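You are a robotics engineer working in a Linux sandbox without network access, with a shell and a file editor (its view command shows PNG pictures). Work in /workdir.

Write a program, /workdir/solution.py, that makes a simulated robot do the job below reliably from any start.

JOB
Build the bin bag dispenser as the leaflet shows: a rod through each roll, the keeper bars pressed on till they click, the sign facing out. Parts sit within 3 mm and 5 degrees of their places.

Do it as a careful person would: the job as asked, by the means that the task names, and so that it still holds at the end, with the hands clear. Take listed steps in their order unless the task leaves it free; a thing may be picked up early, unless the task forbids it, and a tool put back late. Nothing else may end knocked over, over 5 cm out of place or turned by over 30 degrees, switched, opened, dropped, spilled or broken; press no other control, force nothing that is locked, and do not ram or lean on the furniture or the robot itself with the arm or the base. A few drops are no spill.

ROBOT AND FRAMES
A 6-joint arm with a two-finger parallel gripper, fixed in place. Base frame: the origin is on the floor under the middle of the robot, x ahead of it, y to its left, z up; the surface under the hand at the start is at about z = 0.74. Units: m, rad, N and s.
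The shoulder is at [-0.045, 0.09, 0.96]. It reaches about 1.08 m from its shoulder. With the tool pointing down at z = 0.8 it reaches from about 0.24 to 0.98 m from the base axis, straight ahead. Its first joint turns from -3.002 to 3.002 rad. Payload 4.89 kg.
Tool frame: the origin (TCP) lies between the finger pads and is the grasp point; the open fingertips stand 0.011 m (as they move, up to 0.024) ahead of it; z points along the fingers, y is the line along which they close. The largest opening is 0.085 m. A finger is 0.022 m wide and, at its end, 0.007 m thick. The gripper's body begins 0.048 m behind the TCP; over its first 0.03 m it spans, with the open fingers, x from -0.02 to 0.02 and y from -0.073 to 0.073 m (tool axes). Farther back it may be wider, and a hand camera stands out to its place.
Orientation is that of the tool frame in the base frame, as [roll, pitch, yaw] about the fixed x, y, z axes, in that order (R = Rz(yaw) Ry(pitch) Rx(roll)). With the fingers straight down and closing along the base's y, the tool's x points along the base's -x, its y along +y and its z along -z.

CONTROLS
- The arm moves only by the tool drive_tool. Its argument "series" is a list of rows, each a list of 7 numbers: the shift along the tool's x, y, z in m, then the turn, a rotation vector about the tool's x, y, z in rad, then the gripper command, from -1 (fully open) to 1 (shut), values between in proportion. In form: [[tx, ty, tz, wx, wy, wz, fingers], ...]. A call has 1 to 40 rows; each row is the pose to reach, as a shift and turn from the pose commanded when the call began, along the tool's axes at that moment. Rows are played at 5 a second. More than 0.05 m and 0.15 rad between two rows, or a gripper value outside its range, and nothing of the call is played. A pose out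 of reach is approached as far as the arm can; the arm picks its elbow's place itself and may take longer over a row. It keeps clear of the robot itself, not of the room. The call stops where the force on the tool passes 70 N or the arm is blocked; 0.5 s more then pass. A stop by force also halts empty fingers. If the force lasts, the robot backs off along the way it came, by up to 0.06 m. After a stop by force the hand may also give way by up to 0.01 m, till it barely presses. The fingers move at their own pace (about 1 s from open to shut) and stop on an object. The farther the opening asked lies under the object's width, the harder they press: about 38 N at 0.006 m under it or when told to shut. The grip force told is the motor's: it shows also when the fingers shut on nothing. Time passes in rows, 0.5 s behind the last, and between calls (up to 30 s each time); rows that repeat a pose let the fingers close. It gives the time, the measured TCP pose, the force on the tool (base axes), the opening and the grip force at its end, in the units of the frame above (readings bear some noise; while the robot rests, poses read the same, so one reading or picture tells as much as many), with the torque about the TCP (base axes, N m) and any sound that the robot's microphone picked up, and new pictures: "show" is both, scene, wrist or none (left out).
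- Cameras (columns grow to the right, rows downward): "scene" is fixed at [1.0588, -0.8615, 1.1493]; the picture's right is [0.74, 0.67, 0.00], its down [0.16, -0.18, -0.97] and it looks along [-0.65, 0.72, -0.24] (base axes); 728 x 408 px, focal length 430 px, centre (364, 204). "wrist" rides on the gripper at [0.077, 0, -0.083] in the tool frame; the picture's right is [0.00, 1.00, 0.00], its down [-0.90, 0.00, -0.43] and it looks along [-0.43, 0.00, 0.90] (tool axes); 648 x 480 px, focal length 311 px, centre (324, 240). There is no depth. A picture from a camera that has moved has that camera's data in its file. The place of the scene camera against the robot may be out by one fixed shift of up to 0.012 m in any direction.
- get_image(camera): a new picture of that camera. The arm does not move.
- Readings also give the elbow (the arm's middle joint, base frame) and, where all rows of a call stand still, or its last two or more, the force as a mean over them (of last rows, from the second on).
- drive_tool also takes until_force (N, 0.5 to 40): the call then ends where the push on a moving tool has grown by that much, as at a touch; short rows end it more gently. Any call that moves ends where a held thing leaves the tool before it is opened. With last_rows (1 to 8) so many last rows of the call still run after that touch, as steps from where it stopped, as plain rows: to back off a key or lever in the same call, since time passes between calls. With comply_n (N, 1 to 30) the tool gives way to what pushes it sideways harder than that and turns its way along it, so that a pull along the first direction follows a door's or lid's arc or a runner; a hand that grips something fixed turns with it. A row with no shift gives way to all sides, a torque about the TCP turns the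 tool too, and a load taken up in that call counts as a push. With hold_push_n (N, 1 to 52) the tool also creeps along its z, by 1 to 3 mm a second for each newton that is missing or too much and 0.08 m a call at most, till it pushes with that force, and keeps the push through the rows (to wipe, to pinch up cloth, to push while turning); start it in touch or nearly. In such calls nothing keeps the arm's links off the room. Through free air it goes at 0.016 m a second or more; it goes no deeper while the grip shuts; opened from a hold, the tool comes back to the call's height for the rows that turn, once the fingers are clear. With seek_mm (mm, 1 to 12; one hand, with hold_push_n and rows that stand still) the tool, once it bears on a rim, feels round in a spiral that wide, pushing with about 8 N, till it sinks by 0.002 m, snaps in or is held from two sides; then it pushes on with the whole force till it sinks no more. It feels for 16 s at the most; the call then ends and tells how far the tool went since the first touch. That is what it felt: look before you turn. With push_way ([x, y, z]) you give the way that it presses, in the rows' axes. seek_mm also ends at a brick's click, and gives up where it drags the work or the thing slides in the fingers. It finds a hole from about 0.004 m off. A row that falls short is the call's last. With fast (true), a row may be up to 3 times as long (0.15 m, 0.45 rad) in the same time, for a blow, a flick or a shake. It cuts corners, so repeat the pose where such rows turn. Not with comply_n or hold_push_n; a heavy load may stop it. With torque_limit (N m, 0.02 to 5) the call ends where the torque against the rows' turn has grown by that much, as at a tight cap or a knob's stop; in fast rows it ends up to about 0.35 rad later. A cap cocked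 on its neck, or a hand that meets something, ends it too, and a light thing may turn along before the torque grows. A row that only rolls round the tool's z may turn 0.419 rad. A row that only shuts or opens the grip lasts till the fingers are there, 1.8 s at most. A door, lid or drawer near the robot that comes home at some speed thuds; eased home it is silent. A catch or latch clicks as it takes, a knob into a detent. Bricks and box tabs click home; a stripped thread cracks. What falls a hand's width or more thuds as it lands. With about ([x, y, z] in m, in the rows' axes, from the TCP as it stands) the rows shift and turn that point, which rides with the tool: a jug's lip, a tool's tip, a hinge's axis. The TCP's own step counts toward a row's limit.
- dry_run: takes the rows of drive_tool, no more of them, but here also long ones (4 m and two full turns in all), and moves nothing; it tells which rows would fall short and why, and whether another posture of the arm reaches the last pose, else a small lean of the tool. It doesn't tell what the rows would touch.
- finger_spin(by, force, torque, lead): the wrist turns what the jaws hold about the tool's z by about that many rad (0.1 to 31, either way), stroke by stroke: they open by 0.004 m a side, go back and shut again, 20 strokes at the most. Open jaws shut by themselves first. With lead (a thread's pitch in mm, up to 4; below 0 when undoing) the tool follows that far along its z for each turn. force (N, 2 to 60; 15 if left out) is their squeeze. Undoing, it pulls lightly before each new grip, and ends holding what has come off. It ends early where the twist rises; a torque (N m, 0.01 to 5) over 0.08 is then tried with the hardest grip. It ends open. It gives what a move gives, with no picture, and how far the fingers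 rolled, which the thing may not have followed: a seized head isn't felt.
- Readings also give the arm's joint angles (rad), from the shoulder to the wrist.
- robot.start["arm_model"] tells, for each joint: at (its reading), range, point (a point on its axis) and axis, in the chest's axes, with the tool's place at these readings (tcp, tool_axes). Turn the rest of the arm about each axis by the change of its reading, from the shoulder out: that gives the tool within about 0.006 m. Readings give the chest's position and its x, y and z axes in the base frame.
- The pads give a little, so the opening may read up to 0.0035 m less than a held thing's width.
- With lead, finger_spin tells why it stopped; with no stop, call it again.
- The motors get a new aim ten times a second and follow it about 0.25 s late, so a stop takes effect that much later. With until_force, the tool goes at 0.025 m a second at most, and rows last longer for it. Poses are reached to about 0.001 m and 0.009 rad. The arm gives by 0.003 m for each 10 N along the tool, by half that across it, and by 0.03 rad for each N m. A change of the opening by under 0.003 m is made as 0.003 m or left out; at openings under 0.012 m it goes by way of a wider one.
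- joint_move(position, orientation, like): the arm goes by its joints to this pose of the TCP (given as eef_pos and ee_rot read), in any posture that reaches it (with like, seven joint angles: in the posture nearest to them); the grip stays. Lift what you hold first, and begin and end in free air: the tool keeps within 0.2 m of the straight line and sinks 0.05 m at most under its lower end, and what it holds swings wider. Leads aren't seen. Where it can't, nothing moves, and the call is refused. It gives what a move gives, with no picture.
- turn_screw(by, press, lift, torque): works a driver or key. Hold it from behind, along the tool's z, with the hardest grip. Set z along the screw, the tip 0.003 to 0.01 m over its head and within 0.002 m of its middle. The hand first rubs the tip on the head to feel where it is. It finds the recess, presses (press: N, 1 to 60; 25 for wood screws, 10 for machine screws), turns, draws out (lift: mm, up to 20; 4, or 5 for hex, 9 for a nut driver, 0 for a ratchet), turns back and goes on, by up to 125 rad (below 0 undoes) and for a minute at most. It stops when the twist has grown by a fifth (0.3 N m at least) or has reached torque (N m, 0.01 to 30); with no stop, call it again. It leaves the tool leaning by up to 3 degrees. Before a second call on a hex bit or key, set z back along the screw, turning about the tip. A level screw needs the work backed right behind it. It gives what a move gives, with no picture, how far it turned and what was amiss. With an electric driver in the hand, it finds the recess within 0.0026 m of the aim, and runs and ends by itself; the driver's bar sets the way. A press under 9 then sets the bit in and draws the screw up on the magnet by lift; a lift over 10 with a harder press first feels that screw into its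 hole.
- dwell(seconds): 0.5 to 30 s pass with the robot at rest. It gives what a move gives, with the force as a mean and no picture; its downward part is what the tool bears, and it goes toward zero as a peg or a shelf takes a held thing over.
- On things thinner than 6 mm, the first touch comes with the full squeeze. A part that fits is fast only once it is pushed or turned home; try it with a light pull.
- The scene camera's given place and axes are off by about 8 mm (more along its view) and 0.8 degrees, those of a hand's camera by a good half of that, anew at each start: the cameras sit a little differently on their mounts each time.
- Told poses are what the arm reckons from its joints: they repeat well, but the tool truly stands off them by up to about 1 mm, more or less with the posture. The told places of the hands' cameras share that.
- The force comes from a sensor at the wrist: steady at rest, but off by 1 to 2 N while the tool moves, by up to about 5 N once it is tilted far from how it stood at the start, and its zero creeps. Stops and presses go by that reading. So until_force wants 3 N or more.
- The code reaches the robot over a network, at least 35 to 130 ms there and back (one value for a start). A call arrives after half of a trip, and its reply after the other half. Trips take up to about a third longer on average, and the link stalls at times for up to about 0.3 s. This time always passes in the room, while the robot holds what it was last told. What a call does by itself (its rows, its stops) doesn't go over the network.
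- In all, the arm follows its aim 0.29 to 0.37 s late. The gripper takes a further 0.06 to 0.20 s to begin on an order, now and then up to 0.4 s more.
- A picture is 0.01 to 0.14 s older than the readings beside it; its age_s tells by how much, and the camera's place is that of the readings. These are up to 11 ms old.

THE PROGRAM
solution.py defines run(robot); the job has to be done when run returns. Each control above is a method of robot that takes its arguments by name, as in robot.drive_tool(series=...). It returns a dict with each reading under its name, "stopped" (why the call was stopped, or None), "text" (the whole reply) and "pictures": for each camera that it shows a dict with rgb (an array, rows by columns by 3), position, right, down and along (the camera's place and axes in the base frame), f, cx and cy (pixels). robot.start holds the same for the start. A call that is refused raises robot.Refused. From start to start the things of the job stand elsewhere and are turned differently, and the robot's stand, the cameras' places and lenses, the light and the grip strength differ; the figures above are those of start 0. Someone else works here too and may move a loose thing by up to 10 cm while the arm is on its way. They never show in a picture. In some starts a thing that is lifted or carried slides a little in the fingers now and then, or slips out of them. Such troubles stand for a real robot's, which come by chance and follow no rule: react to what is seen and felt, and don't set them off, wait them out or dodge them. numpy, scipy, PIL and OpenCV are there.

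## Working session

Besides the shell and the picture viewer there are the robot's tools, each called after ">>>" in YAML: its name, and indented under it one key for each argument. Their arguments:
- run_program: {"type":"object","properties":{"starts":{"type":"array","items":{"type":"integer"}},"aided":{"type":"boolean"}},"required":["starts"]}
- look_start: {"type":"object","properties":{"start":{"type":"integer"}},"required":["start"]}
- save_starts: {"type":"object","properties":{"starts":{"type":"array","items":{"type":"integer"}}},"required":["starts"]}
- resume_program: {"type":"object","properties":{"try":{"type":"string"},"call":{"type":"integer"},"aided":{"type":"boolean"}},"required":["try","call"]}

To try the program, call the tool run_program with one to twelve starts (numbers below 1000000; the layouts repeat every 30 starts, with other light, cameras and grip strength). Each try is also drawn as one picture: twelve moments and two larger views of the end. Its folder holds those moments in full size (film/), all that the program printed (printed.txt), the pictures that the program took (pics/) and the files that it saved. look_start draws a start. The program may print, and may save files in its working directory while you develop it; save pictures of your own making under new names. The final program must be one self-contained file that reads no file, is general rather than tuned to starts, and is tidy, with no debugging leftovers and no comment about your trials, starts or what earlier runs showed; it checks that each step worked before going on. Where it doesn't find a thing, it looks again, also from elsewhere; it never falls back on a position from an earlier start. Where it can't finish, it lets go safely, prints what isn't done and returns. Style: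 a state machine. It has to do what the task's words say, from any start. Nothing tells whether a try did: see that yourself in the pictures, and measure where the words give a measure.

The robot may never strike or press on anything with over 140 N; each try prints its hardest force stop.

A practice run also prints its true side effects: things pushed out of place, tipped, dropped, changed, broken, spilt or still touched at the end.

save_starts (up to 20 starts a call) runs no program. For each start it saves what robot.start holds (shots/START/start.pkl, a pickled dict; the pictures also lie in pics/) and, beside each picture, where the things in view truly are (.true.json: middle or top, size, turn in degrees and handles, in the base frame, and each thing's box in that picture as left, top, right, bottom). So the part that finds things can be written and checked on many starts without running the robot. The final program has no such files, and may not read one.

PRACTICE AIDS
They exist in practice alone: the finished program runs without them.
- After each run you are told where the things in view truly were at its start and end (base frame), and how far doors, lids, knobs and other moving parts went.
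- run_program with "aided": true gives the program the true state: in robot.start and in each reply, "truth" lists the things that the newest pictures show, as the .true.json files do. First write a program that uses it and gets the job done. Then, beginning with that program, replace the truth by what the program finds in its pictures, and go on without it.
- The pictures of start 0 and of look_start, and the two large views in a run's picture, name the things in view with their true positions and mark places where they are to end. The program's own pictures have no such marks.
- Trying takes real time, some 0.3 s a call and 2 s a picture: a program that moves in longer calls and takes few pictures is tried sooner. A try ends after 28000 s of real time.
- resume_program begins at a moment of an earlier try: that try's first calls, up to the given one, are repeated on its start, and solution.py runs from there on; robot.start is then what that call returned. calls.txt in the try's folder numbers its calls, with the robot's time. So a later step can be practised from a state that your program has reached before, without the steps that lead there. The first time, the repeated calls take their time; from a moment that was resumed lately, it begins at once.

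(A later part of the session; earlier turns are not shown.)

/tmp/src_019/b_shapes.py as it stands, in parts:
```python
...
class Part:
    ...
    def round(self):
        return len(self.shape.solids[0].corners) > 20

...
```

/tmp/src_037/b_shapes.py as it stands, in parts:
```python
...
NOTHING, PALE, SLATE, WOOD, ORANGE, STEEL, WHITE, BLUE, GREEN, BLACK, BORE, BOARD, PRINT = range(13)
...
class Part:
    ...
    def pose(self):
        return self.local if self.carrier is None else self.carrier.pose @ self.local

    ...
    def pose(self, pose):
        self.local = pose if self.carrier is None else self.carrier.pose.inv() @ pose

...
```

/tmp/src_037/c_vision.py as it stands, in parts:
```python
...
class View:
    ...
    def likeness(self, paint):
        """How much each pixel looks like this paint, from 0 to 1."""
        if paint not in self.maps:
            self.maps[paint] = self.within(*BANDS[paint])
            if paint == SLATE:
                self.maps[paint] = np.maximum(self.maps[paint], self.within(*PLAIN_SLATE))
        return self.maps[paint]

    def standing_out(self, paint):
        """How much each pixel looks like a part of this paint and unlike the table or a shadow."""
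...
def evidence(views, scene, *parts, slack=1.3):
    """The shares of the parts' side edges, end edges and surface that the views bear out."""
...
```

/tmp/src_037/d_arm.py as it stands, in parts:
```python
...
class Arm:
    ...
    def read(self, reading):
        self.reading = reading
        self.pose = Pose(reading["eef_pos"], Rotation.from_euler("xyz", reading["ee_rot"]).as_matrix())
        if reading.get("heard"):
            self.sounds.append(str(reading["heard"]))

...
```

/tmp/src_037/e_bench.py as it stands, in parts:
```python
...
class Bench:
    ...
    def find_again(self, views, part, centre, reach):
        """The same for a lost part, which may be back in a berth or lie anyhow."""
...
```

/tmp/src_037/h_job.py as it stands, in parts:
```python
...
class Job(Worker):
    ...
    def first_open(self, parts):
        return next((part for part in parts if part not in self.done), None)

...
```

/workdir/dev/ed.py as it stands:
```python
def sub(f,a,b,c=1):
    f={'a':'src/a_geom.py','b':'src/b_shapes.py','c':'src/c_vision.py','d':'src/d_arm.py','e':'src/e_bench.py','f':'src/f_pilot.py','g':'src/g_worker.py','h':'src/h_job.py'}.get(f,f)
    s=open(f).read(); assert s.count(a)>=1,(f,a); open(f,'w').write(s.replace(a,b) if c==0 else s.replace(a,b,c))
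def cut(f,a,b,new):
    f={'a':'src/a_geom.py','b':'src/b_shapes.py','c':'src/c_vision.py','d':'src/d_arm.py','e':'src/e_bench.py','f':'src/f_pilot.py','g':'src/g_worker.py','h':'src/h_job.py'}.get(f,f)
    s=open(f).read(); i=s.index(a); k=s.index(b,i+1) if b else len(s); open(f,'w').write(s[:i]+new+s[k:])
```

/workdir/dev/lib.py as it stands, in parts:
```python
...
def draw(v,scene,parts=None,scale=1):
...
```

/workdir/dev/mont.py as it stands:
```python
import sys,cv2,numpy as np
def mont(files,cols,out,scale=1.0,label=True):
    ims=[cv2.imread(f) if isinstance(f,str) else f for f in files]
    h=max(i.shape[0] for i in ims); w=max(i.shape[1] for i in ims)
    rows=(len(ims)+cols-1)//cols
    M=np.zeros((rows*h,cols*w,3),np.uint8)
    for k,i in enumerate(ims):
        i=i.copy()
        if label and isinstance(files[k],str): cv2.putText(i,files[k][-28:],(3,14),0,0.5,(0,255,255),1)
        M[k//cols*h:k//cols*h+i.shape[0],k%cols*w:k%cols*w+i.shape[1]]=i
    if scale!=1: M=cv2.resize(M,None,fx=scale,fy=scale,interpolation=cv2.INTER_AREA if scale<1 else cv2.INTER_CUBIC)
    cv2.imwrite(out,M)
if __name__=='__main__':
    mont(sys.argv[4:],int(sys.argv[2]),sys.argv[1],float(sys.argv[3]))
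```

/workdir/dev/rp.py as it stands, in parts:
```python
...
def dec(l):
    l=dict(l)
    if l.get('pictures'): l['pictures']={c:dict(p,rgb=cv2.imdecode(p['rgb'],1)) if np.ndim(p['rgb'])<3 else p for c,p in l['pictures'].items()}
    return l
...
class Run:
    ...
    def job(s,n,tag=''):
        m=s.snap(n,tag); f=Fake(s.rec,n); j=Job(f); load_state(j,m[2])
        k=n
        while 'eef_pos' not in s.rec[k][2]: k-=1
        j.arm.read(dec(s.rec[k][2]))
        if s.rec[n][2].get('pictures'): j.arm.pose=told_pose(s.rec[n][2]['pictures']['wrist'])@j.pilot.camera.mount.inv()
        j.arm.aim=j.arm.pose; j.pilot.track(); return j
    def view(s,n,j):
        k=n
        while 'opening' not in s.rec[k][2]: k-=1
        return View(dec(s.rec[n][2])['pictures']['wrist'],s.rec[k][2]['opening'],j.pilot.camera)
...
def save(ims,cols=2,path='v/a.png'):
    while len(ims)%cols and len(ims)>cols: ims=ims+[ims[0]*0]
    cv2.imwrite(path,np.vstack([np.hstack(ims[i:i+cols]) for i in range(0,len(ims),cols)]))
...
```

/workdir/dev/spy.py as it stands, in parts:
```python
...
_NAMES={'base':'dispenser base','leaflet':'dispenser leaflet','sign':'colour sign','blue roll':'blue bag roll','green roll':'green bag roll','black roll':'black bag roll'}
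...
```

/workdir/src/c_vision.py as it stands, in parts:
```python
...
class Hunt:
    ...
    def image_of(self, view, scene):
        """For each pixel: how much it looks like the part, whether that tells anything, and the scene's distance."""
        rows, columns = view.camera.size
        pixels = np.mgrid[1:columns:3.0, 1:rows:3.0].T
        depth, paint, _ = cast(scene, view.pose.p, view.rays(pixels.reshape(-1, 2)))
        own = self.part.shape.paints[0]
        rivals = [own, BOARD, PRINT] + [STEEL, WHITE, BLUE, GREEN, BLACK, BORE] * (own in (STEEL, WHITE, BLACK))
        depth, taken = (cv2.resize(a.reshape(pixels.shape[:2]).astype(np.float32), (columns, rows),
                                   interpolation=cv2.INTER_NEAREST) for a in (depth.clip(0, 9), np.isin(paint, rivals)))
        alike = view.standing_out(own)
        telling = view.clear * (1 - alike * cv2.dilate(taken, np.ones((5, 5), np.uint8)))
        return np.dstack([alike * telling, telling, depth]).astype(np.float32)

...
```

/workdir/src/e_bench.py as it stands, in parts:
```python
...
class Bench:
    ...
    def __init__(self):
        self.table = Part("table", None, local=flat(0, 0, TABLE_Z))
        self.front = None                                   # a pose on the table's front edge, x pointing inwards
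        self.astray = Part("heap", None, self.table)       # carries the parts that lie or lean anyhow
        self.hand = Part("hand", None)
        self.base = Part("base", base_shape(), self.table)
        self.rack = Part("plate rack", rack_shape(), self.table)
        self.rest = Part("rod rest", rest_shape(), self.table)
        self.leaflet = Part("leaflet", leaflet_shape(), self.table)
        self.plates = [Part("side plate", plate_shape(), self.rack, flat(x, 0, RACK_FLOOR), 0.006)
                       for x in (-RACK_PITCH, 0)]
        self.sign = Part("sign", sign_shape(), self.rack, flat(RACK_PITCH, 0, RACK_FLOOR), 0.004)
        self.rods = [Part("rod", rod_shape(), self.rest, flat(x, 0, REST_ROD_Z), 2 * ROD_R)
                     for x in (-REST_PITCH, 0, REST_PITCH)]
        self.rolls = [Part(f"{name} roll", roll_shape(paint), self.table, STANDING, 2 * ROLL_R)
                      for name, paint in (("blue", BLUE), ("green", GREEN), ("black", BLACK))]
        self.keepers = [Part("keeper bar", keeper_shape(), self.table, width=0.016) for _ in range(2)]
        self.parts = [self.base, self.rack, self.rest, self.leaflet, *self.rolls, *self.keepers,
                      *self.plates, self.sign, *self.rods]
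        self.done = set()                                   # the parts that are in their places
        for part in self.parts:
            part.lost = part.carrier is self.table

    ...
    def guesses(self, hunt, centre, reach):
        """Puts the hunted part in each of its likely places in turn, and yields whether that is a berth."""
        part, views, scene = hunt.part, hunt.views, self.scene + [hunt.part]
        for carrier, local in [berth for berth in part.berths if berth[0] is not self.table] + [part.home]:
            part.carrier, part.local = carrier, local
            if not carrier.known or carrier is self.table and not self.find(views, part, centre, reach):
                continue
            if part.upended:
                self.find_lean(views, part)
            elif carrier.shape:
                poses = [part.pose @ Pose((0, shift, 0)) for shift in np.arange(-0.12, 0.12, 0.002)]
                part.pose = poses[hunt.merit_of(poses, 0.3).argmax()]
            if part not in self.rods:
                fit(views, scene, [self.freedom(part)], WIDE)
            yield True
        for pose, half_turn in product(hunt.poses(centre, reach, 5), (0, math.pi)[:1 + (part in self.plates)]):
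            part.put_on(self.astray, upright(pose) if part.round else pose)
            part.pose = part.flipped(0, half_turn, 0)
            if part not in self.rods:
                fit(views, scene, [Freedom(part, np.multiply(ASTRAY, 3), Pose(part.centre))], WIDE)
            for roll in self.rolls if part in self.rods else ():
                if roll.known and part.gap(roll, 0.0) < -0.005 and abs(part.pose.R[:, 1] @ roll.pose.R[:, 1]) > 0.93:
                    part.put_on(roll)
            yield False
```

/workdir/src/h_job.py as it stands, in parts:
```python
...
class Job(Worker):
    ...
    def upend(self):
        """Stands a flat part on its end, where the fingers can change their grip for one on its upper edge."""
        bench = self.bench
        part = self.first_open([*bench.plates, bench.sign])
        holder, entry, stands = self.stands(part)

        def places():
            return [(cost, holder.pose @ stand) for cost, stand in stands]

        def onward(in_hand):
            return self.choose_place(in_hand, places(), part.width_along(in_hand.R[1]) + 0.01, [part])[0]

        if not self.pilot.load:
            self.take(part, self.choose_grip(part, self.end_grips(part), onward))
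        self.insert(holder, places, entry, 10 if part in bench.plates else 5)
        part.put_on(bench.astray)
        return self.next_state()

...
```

View /workdir/v/a.png

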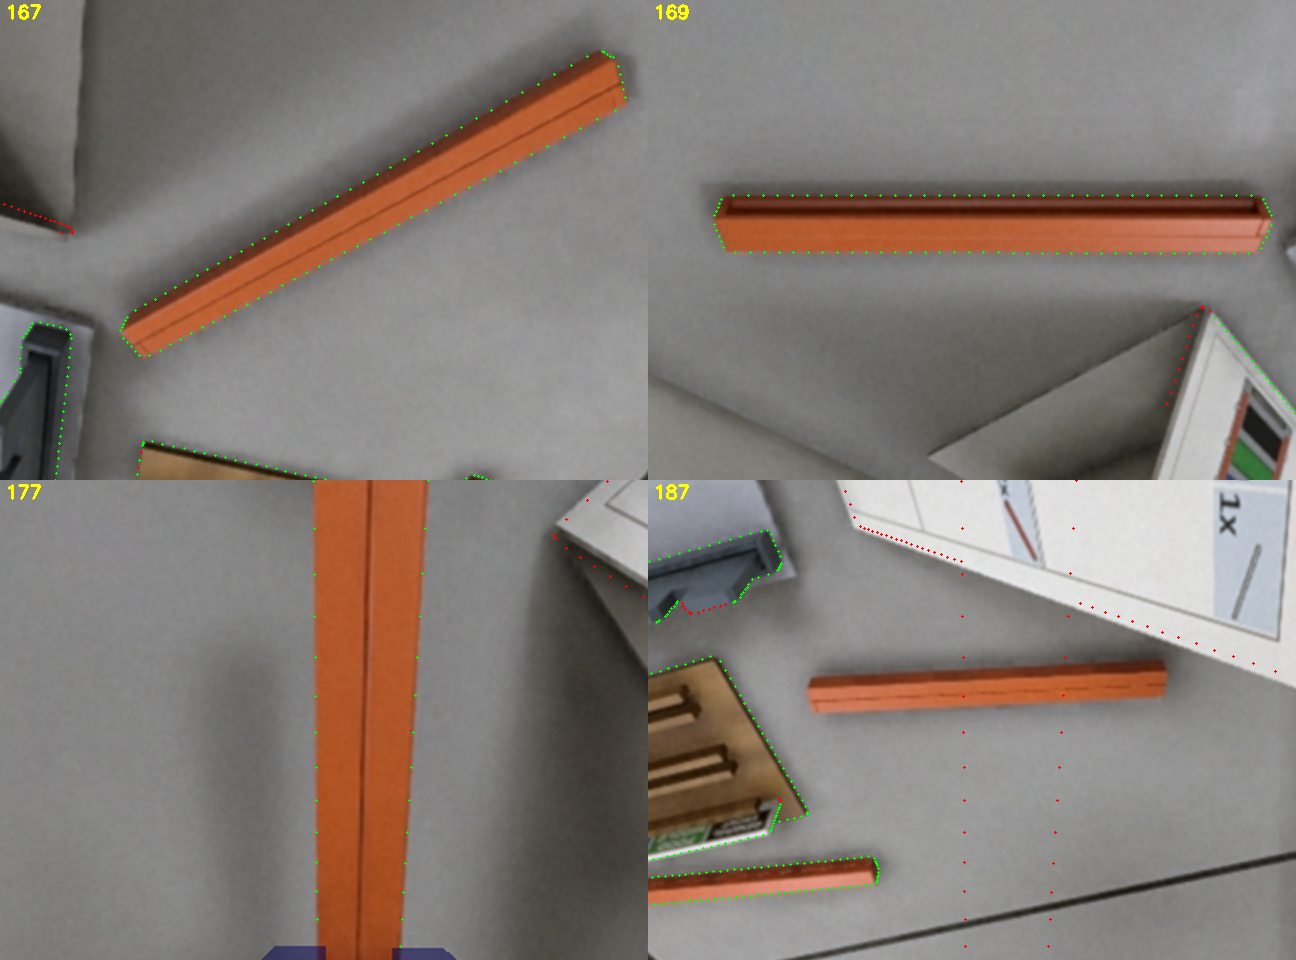

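```bash
cd /workdir; ls runs | tail -45 | tr '\n' ' '; ls runs/037_start22 runs/037_start22/film; cat dev/resume.py
```

```text
029_start2 029_start3 029_start8 029_start9 030_start4 031_start5 032_start5 033_start11 033_start14 033_start15 033_start16 033_start18 033_start19 033_start21 033_start8 034_start128 034_start134 034_start135 034_start136 034_start137 034_start138 034_start139 034_start141 035_start123 035_start125 035_start128 035_start129 035_start131 035_start133 035_start134 035_start147 036_start150 036_start151 036_start152 036_start154 036_start156 036_start157 036_start160 036_start162 037_start20 037_start22 037_start23 037_start24 037_start25 037_start26 runs/037_start22:
calls.txt
film
film.png
log.txt
pics
printed.txt
rec.pkl
solution.py

runs/037_start22/film:
00_0s.png
01_32s.png
02_104s.png
03_140s.png
04_180s.png
05_265s.png
06_335s.png
07_477s.png
08_591s.png
09_731s.png
10_1019s.png
11_1066s.png
"""dev/resume.py RUN CALL : appends the state at that call to solution.py"""
exec(open('dev/rp.py').read())
m=Run(sys.argv[1]).snap(int(sys.argv[2]),'=='); print(m[:2])
open('solution.py','a').write('RESUME=%r\n'%m[2])
```

```bash
cd /workdir; grep -n "def standing_out" -A24 src/c_vision.py; grep -n "def colours" -A16 src/c_vision.py; cat > /tmp/m.py <<'E'
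exec(open('dev/rp.py').read())
r=Run('37_23'); ns=[n for n in range(160,184) if r.rec[n][2].get('pictures')]; print(ns)
j=r.job(170,'setback'); ims=[]
for n in ns[:4]:
    v=r.view(n,j); a=v.standing_out(WHITE)
    ims+=[np.asarray(dec(r.rec[n][2])['pictures']['wrist']['rgb'])[::1,::1,::-1][:300].copy(), cv2.cvtColor((a*255).clip(0,255).astype(np.uint8),cv2.COLOR_GRAY2BGR)[:300]]
save(ims,2)
print([t for t in r.rec[ns[0]][2]['truth'] if 'sign' in t['name']])
E
python /tmp/m.py
```

```text
146:    def standing_out(self, paint):
147-        """How much each pixel looks like a part of this paint and unlike the table or a shadow."""
148-        light = self.shades[0]
149-
150-        def lighter(size):
151-            return light / (cv2.morphologyEx(light, cv2.MORPH_OPEN, np.ones((size, size), np.uint8)) + 0.02)
152-
153-        if paint == STEEL:
154-            glint = between(lighter(9), 1.25, 99, 0.2) * between(light, 0.9, 99, 0.3)
155-            return cv2.dilate(glint * self.likeness(STEEL), np.ones((2, 2), np.uint8))
156-        if paint == WHITE:
157-            white = self.likeness(WHITE) * between(lighter(55), 1.08, 99, 0.1) * between(light, 1.15, 99, 0.15)
158-            return np.max([white] + [self.likeness(k) for k in (BLUE, GREEN, BLACK)], axis=0)
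159-        return self.within(*PLAIN_SLATE) if paint == SLATE else self.likeness(paint)
160-
161-    @staticmethod
162-    def sample(image, pixels):
163-        """Values of an image at pixels given as rows of points."""
164-        if not pixels.size:
165-            return np.zeros(pixels.shape[:2] + image.shape[2:])
166-        if pixels.shape[1] > REMAP_LIMIT:
167-            return np.hstack([View.sample(image, half) for half in np.array_split(pixels, 2, axis=1)])
168-        pixels = pixels.astype(np.float32)
169-        return cv2.remap(image, pixels[..., 0], pixels[..., 1], cv2.INTER_LINEAR)
170-
222:    def colours(self, part, scene):
223-        """For pixels in which the part should show a telling paint, how much they look like it."""
224-        return [self.likeness(k)[int(v), int(u)] for (u, v), k in zip(*self.surface(part, scene))
225-                if k not in (PALE, PRINT)]
226-
227-    def favour(self, part, scene, rival):
228-        """Of the pixels that clearly tell the part's pose from a rival one, the share that speaks for the rival."""
229-        twin, paint = Part(part.name, part.shape, local=rival), part.shape.paints[0]
230-        others = [p for p in scene if p is not part]
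231-        pixels = np.vstack([self.surface(p, others)[0] for p in (part, twin)])
232-        first, second = (np.mean([cast(others + [p], self.pose.p, self.rays(pixels + (0, blur)))[1] == paint
233-                                  for blur in (-1.5, 1.5)], axis=0) for p in (part, twin))
234-        alike, telling = self.sample(self.likeness(paint), pixels[None])[0], np.abs(first - second) == 1
235-        return np.where(second, alike, 1 - alike)[telling].sum() / max(telling.sum(), 12)
236-
237-    def hidden(self, points, scene):
238-        """Which of the points are out of the picture or behind something."""
[164, 166, 168, 170, 172, 174, 176, 178, 180]
[{'name': 'colour sign', 'centre': [0.484, 0.288, 0.75], 'size': [0.15, 0.004, 0.036], 'yaw': -126.0, 'tilt': 88, 'foot_top_z': [0.735, 0.765]}]
```

View /workdir/v/a.png

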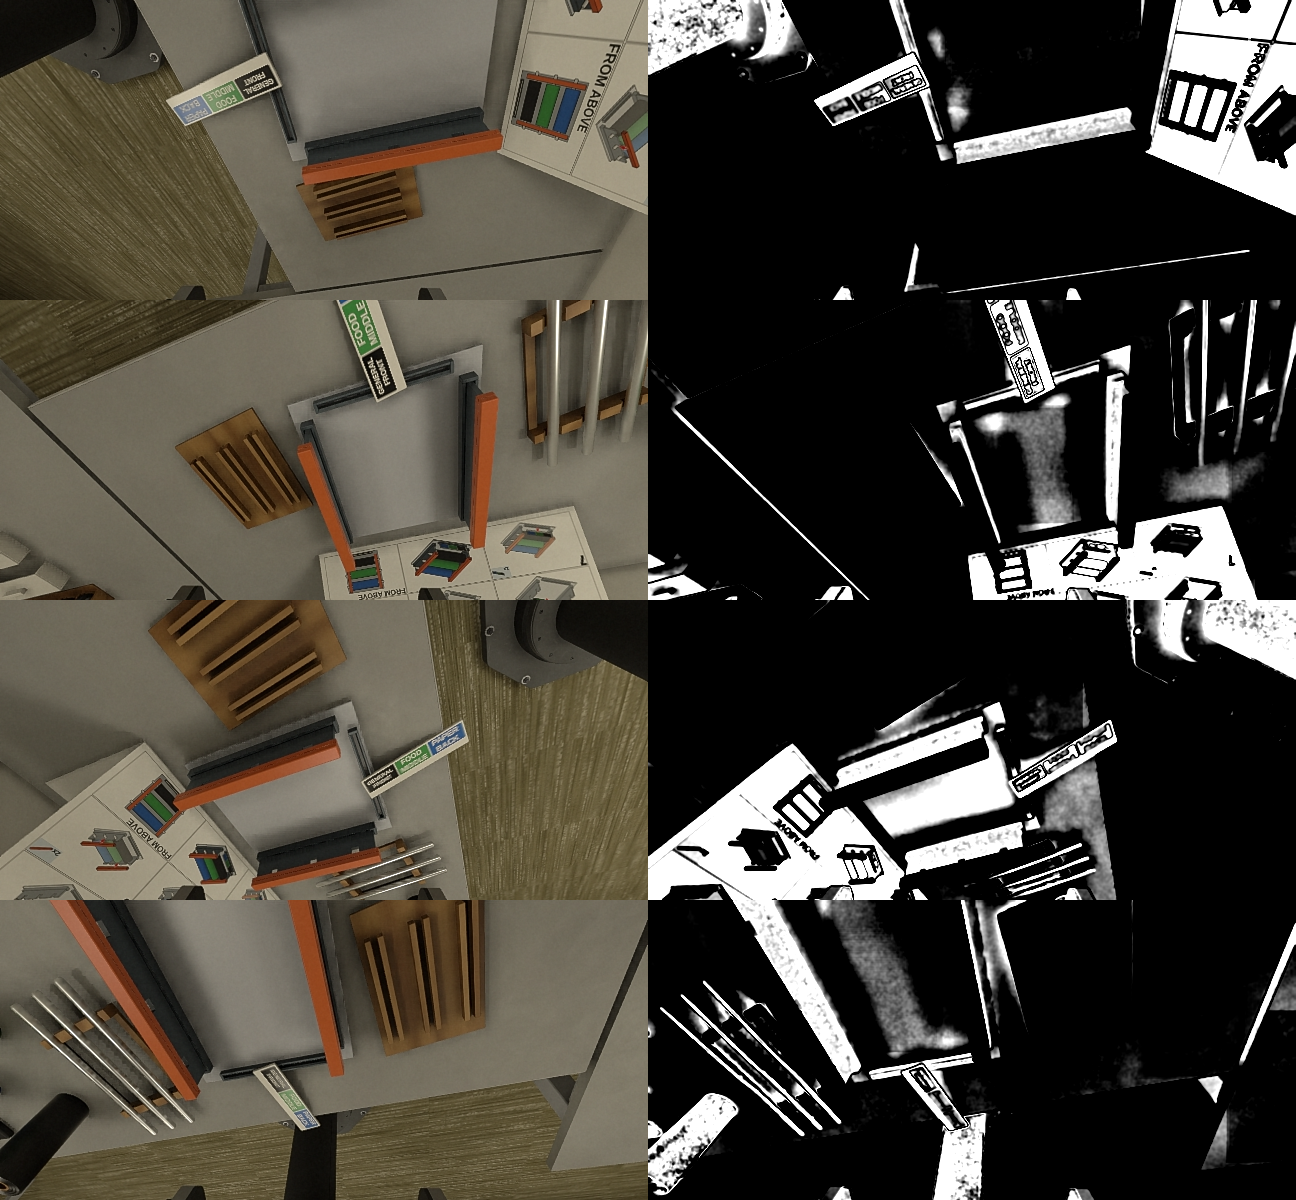

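```bash
cd /workdir; cat dev/huntb.py; grep -c "fallen#" runs/*/log.txt | grep -v ":0" | tr '\n' ' '; grep -h "fallen#.* sign" runs/*/log.txt | cut -c1-110
```

```text
exec(open('dev/rp.py').read())
def test(k,ns,pick,snapn=None,tag='',centre=None,reach=0.22,show=False,berths=True):
    r=Run(k); j=r.job(snapn or ns[-1],tag); b=j.bench; p=pick(b); vs=[r.view(n,j) for n in ns]; before=p.pose; c=p.centre if centre is None else centre
    T=[t for n in ns for t in r.rec[n][2].get('truth') or []]
    if not p.lost: b.lose(p)
    if not berths: p.berths=[]
    t=time.time(); log=[]
    g=b.guesses
    def spyg(h,*a):
        for f in g(h,*a):
            log.append('%s %.2f/%.2f e%.0f'%(p.carrier.name[:5],h.merit_of([p.pose],0.3 if p.threaded else 0.7)[0],0 if p in b.rods else b.merit(vs,h.scene_+[p],[p]),np.linalg.norm(err(p,T)))); yield f
    Hunt.scene_=b.scene; b.guesses=spyg
    ok=b.find_again(vs,p,c+(0.03,-0.04,0),reach)
    print(k,p.name,ok,p.carrier.name,err(p,T).round(1),p.pose.R[2].round(2),'%.1fs'%(time.time()-t),'|',' | '.join(log[:6]))
    if show:
        h=Hunt(vs,[q for q in b.scene if q is not p],p)
        save([draw(v,b.scene+[p]*p.lost,[p]) for v in vs[:2]]+[(np.dstack([im[...,1]*0.3,im[...,0],im[...,0]])*255).astype(np.uint8) for im in h.images[:2]])
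    return j
if __name__=='__main__' and sys.argv[0].endswith('huntb.py'):
    test('19_0',(38,40,42),lambda b:b.plates[0],show=True)
    for k in ('19_3','19_7','18_2'):
        for pick in (lambda b:b.plates[0],lambda b:b.keepers[0],lambda b:b.rods[0],lambda b:b.sign):
            test(k,(18,20,22,24),pick,24,'== PLATE',berths=False)
runs/019_start0/log.txt:4 runs/019_start3/log.txt:3 runs/019_start7/log.txt:1 runs/021_start2/log.txt:3 runs/021_start4/log.txt:1 runs/021_start5/log.txt:2 runs/022_start12/log.txt:14 runs/022_start13/log.txt:5 runs/022_start14/log.txt:7 runs/022_start15/log.txt:8 runs/022_start16/log.txt:2 runs/022_start17/log.txt:2 runs/022_start8/log.txt:2 runs/022_start9/log.txt:3 runs/024_start13/log.txt:1 runs/024_start15/log.txt:1 runs/024_start16/log.txt:3 runs/024_start8/log.txt:7 runs/025_start13/log.txt:2 runs/025_start14/log.txt:3 runs/025_start18/log.txt:2 runs/025_start19/log.txt:6 runs/025_start20/log.txt:3 runs/025_start21/log.txt:23 runs/026_start0/log.txt:3 runs/026_start11/log.txt:7 runs/026_start5/log.txt:2 runs/026_start6/log.txt:3 runs/026_start7/log.txt:1 runs/027_start0/log.txt:1 runs/027_start24/log.txt:3 runs/027_start27/log.txt:4 runs/027_start29/log.txt:2 runs/028_start20/log.txt:2 runs/028_start24/log.txt:1 runs/029_start1/log.txt:3 runs/029_start13/log.txt:4 runs/029_start14/log.txt:2 runs/029_start17/log.txt:9 runs/029_start2/log.txt:1 runs/029_start3/log.txt:1 runs/029_start8/log.txt:4 runs/029_start9/log.txt:1 runs/030_start4/log.txt:1 runs/031_start5/log.txt:4 runs/032_start5/log.txt:4 runs/033_start11/log.txt:8 runs/033_start14/log.txt:1 runs/033_start15/log.txt:20 runs/033_start16/log.txt:7 runs/033_start18/log.txt:5 runs/033_start19/log.txt:7 runs/033_start21/log.txt:5 runs/033_start8/log.txt:5 runs/034_start134/log.txt:1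 runs/034_start137/log.txt:1 runs/034_start139/log.txt:1 runs/035_start123/log.txt:1 runs/035_start131/log.txt:1 runs/035_start133/log.txt:39 runs/037_start20/log.txt:3 runs/037_start22/log.txt:13 runs/037_start23/log.txt:4 runs/037_start24/log.txt:11 runs/037_start25/log.txt:5 runs/037_start26/log.txt:1   fallen#186 sign True base [0.384 0.404 0.766] [0. 0. 1.] err [-0.3, -0.4, 0.3] tilt 0
  fallen#437 sign False heap [0.687 0.246 0.793] [ 0.18 -0.98  0.05] err [7.0, 27.4, 0.5] tilt 90
  fallen#445 sign True heap [0.686 0.245 0.772] [ 0.21 -0.98  0.03] err [1.7, 48.7, 0.1] tilt 90
  fallen#453 sign True heap [0.685 0.246 0.769] [ 0.25 -0.97  0.  ] err [0.3, 51.9, 0.2] tilt 90
  fallen#461 sign False heap [0.685 0.246 0.769] [ 0.25 -0.97  0.  ] err [0.3, 51.9, 0.2] tilt 90
  fallen#469 sign False heap [0.685 0.246 0.769] [ 0.25 -0.97  0.  ] err [0.3, 51.9, 0.2] tilt 90
  fallen#485 sign True heap [0.685 0.246 0.77 ] [ 0.25 -0.97  0.01] err [0.3, 50.6, 0.3] tilt 90
  fallen#398 sign True plate rack [0.699 0.291 0.765] [ 0. -0.  1.] err [1.2, -0.2, 0.6] tilt 0
  fallen#434 sign True heap [0.729 0.265 0.743] [-1.   -0.   -0.04] err [-1.4, 0.5, 1.2] tilt 90
  fallen#425 sign True plate rack [0.666 0.266 0.764] [0.01 0.   1.  ] err [-0.1, -0.6, 0.4] tilt 0
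  fallen#469 sign True plate rack [0.667 0.266 0.764] [0.02 0.   1.  ] err [-0.6, -0.7, 0.4] tilt 0
  fallen#505 sign True plate rack [0.668 0.266 0.764] [0.04 0.   1.  ] err [0.2, -0.1, 0.4] tilt 0
  fallen#415 sign True plate rack [0.699 0.289 0.765] [0. 0. 1.] err [0.7, -0.0, 0.7] tilt 0
  fallen#489 sign True plate rack [0.7   0.29  0.765] [0.02 0.   1.  ] err [1.1, 0.1, 0.6] tilt 0
  fallen#585 sign True plate rack [0.698 0.288 0.765] [0. 0. 1.] err [0.8, -0.1, 0.7] tilt 0
  fallen#478 sign True base [0.349 0.228 0.765] [-0.02  0.    1.  ] err [-0.7, -0.1, -0.7] tilt 0
  fallen#492 sign True base [0.349 0.229 0.765] [0.01 0.   1.  ] err [-0.2, 0.4, -0.7] tilt 0
  fallen#506 sign True base [0.349 0.229 0.765] [0.01 0.   1.  ] err [-0.2, 0.5, -0.7] tilt 0
  fallen#520 sign True base [0.349 0.229 0.765] [0.01 0.   1.  ] err [-0.0, 0.6, -0.7] tilt 0
  fallen#534 sign True base [0.349 0.229 0.765] [0.01 0.   1.  ] err [-0.2, 0.4, -0.7] tilt 0
  fallen#548 sign True base [0.348 0.229 0.765] [ 0.02 -0.    1.  ] err [-0.1, 0.6, -0.7] tilt 0
  fallen#404 sign True plate rack [0.752 0.313 0.764] [ 0. -0.  1.] err [0.4, 0.1, 0.0] tilt 0
  fallen#441 sign True plate rack [0.753 0.313 0.764] [-0.01  0.    1.  ] err [0.4, -1.0, 0.0] tilt 0
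  fallen#486 sign True plate rack [0.755 0.315 0.764] [ 0. -0.  1.] err [0.3, -0.0, 0.0] tilt 0
  fallen#523 sign True plate rack [0.756 0.315 0.764] [-0.02  0.    1.  ] err [0.1, -0.4, 0.0] tilt 0
  fallen#560 sign True plate rack [0.756 0.316 0.764] [0.02 0.   1.  ] err [1.0, -0.8, 0.0] tilt 0
  fallen#597 sign True plate rack [0.758 0.317 0.764] [-0.01  0.    1.  ] err [0.7, -0.7, 0.0] tilt 0
  fallen#416 sign False heap [0.571 0.637 0.77 ] [ 0.   -0.01  1.  ] err [-5.3, -0.1, -6.0] tilt 0
  fallen#424 sign False heap [0.571 0.637 0.77 ] [ 0.   -0.01  1.  ] err [-5.3, -0.1, -6.0] tilt 0
  fallen#440 sign False heap [0.571 0.637 0.77 ] [ 0.   -0.01  1.  ] err [-5.3, -0.1, -6.0] tilt 0
  fallen#448 sign False heap [0.571 0.637 0.77 ] [ 0.   -0.01  1.  ] err [-5.3, -0.1, -6.0] tilt 0
  fallen#456 sign False heap [0.571 0.637 0.77 ] [ 0.   -0.01  1.  ] err [-5.3, -0.1, -6.0] tilt 0
  fallen#472 sign False heap [0.571 0.637 0.77 ] [ 0.   -0.01  1.  ] err [-5.3, -0.1, -6.0] tilt 0
  fallen#480 sign False heap [0.571 0.637 0.77 ] [ 0.   -0.01  1.  ] err [-5.3, -0.1, -6.0] tilt 0
  fallen#488 sign False heap [0.571 0.637 0.77 ] [ 0.   -0.01  1.  ] err [-5.3, -0.1, -6.0] tilt 0
  fallen#504 sign False heap [0.571 0.637 0.77 ] [ 0.   -0.01  1.  ] err [-5.3, -0.1, -6.0] tilt 0
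  fallen#512 sign False heap [0.571 0.637 0.77 ] [ 0.   -0.01  1.  ] err [-5.3, -0.1, -6.0] tilt 0
  fallen#520 sign False heap [0.571 0.637 0.77 ] [ 0.   -0.01  1.  ] err [-5.3, -0.1, -6.0] tilt 0
  fallen#536 sign False heap [0.571 0.637 0.77 ] [ 0.   -0.01  1.  ] err [-5.3, -0.1, -6.0] tilt 0
  fallen#544 sign False heap [0.571 0.637 0.77 ] [ 0.   -0.01  1.  ] err [-5.3, -0.1, -6.0] tilt 0
  fallen#552 sign False heap [0.571 0.637 0.77 ] [ 0.   -0.01  1.  ] err [-5.3, -0.1, -6.0] tilt 0
  fallen#568 sign False heap [0.571 0.637 0.77 ] [ 0.   -0.01  1.  ] err [-5.3, -0.1, -6.0] tilt 0
  fallen#576 sign False heap [0.571 0.637 0.77 ] [ 0.   -0.01  1.  ] err [-5.3, -0.1, -6.0] tilt 0
  fallen#584 sign False heap [0.571 0.637 0.77 ] [ 0.   -0.01  1.  ] err [-5.3, -0.1, -6.0] tilt 0
  fallen#600 sign False heap [0.571 0.637 0.77 ] [ 0.   -0.01  1.  ] err [-5.3, -0.1, -6.0] tilt 0
  fallen#608 sign False heap [0.571 0.637 0.77 ] [ 0.   -0.01  1.  ] err [-5.3, -0.1, -6.0] tilt 0
  fallen#616 sign False heap [0.571 0.637 0.77 ] [ 0.   -0.01  1.  ] err [-5.3, -0.1, -6.0] tilt 0
  fallen#632 sign False heap [0.571 0.637 0.77 ] [ 0.   -0.01  1.  ] err [-5.3, -0.1, -6.0] tilt 0
  fallen#227 sign True heap [0.732 0.327 0.756] [-0.85  0.    0.52] err [-0.2, 0.2, -1.4] tilt 60
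  fallen#244 sign True heap [0.662 0.278 0.757] [0.89 0.09 0.45] err [0.8, -0.2, -0.2] tilt 65
  fallen#261 sign True heap [0.616 0.241 0.747] [0.99 0.05 0.15] err [0.6, -0.5, -0.2] tilt 90
  fallen#303 sign True heap [0.611 0.245 0.746] [1.   0.05 0.04] err [0.3, -0.0, -0.6] tilt 90
  fallen#170 sign False heap [0.614 0.303 0.77 ] [ 0.   -0.01  1.  ] err [130.2, -17.4, 19.4] tilt 88
  fallen#178 sign True heap [0.476 0.289 0.758] [-0.42 -0.16 -0.89] err [-10.7, 2.5, -5.0] tilt 88
  fallen#213 sign True heap [0.697 0.201 0.747] [-0.97 -0.    0.25] err [-1.4, 0.2, 0.0] tilt 102
  fallen#230 sign True heap [0.721 0.219 0.747] [-0.97 -0.    0.25] err [-1.1, -0.4, -0.3] tilt 102
```

```bash
cd /workdir; cat > dev/hb.py <<'E'
"""dev/hb.py KIND [RUN_START:N ...] : replays hunts of the logs"""
exec(open('dev/rp.py').read())
import re
from multiprocessing import Pool
def cases(kind):
    out=[]
    for f in sorted(glob.glob('runs/0[2-9]*/log.txt')):
        seen=[]
        for m in re.finditer(r'fallen#(\d+) ([a-z ]+?) (True|False) ([a-z ]+?) \[([^\]]*)\]',open(f).read()):
            c=np.array(m[5].split(),float)
            if kind in m[2] and m[4] in('heap','table') and not any(np.linalg.norm(c-q)<0.015 for q in seen):
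                seen.append(c); d=f.split('/')[1]; out.append(('%d_%s'%(int(d[:3]),d[9:]),int(m[1]),m[2],c))
    return out
def one(case):
    k,n,name,c=case
    try:
        r=Run(k); j=r.job(n,'fallen'); b=j.bench
        p=min((q for q in b.parts if q.name==name),key=lambda q:np.linalg.norm(q.centre-c))
        lo=max(m[0] for m in r.models if m[0]<n and m[1].startswith(('setback','==','fallen','load','one')))
        ns=[i for i in range(lo+1,n+1) if r.rec[i][2].get('pictures')][-4:]
        vs=[r.view(i,j) for i in ns]; T=[t for i in ns for t in r.rec[i][2].get('truth') or [] if t['name']==_NAMES.get(name,name)]
        if not T: return k+' no truth'
        t=min(T,key=lambda t:np.linalg.norm(c-t['centre'])); p.lost=True; p.berths=[x for x in p.berths if x[0] is not b.astray]
        t0=time.time(); ok=b.find_again(vs,p,np.array(t['centre'])+(0.05,0.05,0),0.22); e=p.pose.R.T@(p.centre-t['centre'])*1000
        return '%s:%d %s %s %s e%s tilt %d/%d %s %.0fs %s'%(k,n,name,ok,p.carrier.name[:5],e.round(0),math.degrees(math.acos(p.pose.R[2,2])),t['tilt'],np.round(evidence(vs,b.scene+[p]*p.lost,p),2),time.time()-t0,'' if ok and np.abs(e).max()<4 else '<<<<<')
    except Exception as e: return '%s:%d %r'%(k,n,e)
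if __name__=='__main__' and sys.argv[0].endswith('hb.py'):
    cs=[c for c in cases(sys.argv[1]) if len(sys.argv)<3 or '%s:%d'%c[:2] in sys.argv[2:]]
    with Pool(2) as P:
        for s in P.imap(one,cs): print(s,flush=True)
E
head -12 dev/lib.py; OMP_NUM_THREADS=1 python dev/hb.py sign
```

```text
import sys,pickle,time,os
sys.path.insert(0,'dev')
for f in sorted(os.listdir('src')):
    if f.endswith('.py'): exec(compile(open(f'src/{f}').read(),f'src/{f}','exec'))
from lay2 import load
from mont import mont
STARTS=(1,2,5,8,9,13,15,17,19,23,27,28)
def pose_of(l): return Pose(l['eef_pos'],Rotation.from_euler('xyz',l['ee_rot']).as_matrix())
def view_of(l,cam): return View(l['pictures']['wrist'],l['opening'],cam)
def camera_of(log):
    cam=Camera(log[0]['pictures']['wrist'],pose_of(log[0])); cam.learn_grey([l['pictures']['wrist'] for l in log]); return cam
def u8(v): return np.clip(v.rgb[:,:,::-1]*150,0,255).astype(np.uint8)
22_15:437 sign False heap e[ 7. 27.  1.] tilt 86/90 [0.42 0.35 0.52] 8s <<<<<
22_15:445 sign False heap e[ 2. 49.  0.] tilt 88/90 [0.83 0.58 0.51] 7s <<<<<
22_16:434 sign True heap e[-1. -0. -1.] tilt 87/90 [0.89 0.98 0.92] 6s 
25_21:416 sign False heap e[-5. -0. -6.] tilt 0/0 [0.19 0.13 0.84] 8s <<<<<
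33_19:227 sign True heap e[0. 0. 1.] tilt 120/60 [1.   1.   0.95] 6s 
33_19:244 sign True heap e[1. 0. 0.] tilt 116/65 [0.99 0.94 0.99] 6s 
33_19:261 sign True heap e[0. 1. 0.] tilt 89/90 [0.95 0.96 1.  ] 6s 
37_23:170 sign False heap e[130. -17.  19.] tilt 0/88 [0.06 0.13 0.85] 7s <<<<<
37_23:178 sign True heap e[-8. -1.  3.] tilt 49/88 [0.75 0.62 0.55] 7s <<<<<
37_25:213 sign True heap e[ 1. -0.  0.] tilt 75/102 [1.   0.97 0.52] 7s 
37_25:230 sign True heap e[-1.  0.  0.] tilt 105/102 [1.   0.95 0.97] 7s 
```

```bash
cd /workdir; cat > /tmp/e1.py <<'E'
exec(open('dev/ed.py').read())
sub('c',"""            return np.max([white] + [self.likeness(k) for k in (BLUE, GREEN, BLACK)], axis=0)
""","""            printed = np.max([white] + [self.likeness(k) for k in (BLUE, GREEN, BLACK)], axis=0)
            return cv2.morphologyEx(printed, cv2.MORPH_CLOSE, np.ones((5, 5), np.uint8))
""")
sub('c',"""        rivals = [own, BOARD, PRINT] + [STEEL, WHITE, BLUE, GREEN, BLACK, BORE] * (own in (STEEL, WHITE, BLACK))
""","""        rivals = [own, BOARD, PRINT] + [STEEL, WHITE, BLUE, GREEN, BLACK, BORE] * (own in (STEEL, WHITE, BLACK))
        rivals += [SLATE] * (own == WHITE)
""")
sub('e',"""(0, math.pi)[:1 + (part in self.plates)]):""","""(0, math.pi)[:1 + (part in self.flats)]):""")
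sub('e',"""        self.done = set() ""","""        self.flats = [*self.plates, self.sign]
        self.done = set() """)
sub('h',"self.first_open([*bench.plates, bench.sign])","self.first_open(bench.flats)")
E
python /tmp/e1.py; OMP_NUM_THREADS=1 python dev/hb.py sign;  cat > /tmp/m.py <<'E'
exec(open('dev/rp.py').read())
ims=[]
for k,ns in (('22_15',(435,437)),('25_21',(414,416))):
    r=Run(k); j=r.job(ns[-1],'fallen'); p=j.bench.sign; p.lost=False
    ims+=[draw(r.view(n,j),j.bench.scene,[p])[:330] for n in ns]
save(ims,2)
E
python /tmp/m.py
```

```text
22_15:437 TypeError("can't multiply sequence by non-int of type 'numpy.bool'")
22_15:445 TypeError("can't multiply sequence by non-int of type 'numpy.bool'")
22_16:434 TypeError("can't multiply sequence by non-int of type 'numpy.bool'")
25_21:416 TypeError("can't multiply sequence by non-int of type 'numpy.bool'")
33_19:227 TypeError("can't multiply sequence by non-int of type 'numpy.bool'")
33_19:244 TypeError("can't multiply sequence by non-int of type 'numpy.bool'")
33_19:261 TypeError("can't multiply sequence by non-int of type 'numpy.bool'")
37_23:170 TypeError("can't multiply sequence by non-int of type 'numpy.bool'")
37_23:178 TypeError("can't multiply sequence by non-int of type 'numpy.bool'")
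37_25:213 TypeError("can't multiply sequence by non-int of type 'numpy.bool'")
37_25:230 TypeError("can't multiply sequence by non-int of type 'numpy.bool'")
```

```bash
cd /workdir; cat > /tmp/e1.py <<'E'
exec(open('dev/ed.py').read())
sub('c',"""        rivals = [own, BOARD, PRINT] + [STEEL, WHITE, BLUE, GREEN, BLACK, BORE] * (own in (STEEL, WHITE, BLACK))
        rivals += [SLATE] * (own == WHITE)
""","""        greys = [STEEL, WHITE, BLUE, GREEN, BLACK, BORE]
        rivals = [own, BOARD, PRINT] + {STEEL: greys, BLACK: greys, WHITE: greys + [SLATE]}.get(own, [])
""")
E
python /tmp/e1.py; OMP_NUM_THREADS=1 python dev/hb.py sign
```

```text
22_15:437 sign False heap e[ 7. 27.  1.] tilt 86/90 [0.42 0.35 0.52] 9s <<<<<
22_15:445 sign True heap e[  54. -223.   35.] tilt 156/90 [0.78 0.56 0.86] 9s <<<<<
22_16:434 sign True heap e[ 1.  0. -1.] tilt 87/90 [0.89 0.99 0.99] 6s 
25_21:416 sign False heap e[-5. -0. -6.] tilt 0/0 [0.19 0.13 0.84] 9s <<<<<
33_19:227 sign True heap e[0. 0. 1.] tilt 120/60 [1.   1.   0.95] 7s 
33_19:244 sign True heap e[1. 0. 0.] tilt 116/65 [0.99 0.93 0.99] 7s 
33_19:261 sign True heap e[ 0. -1. -0.] tilt 90/90 [0.95 0.96 1.  ] 6s 
37_23:170 sign True heap e[-1. 12.  0.] tilt 96/88 [0.95 0.53 0.89] 7s <<<<<
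37_23:178 sign True heap e[-1.  0. -0.] tilt 85/88 [1.   1.   0.98] 8s 
37_25:213 sign True heap e[-1. -0. -0.] tilt 104/102 [1.   0.97 0.96] 8s 
37_25:230 sign True heap e[-1. -0. -0.] tilt 74/102 [1.   0.95 0.97] 7s 
```

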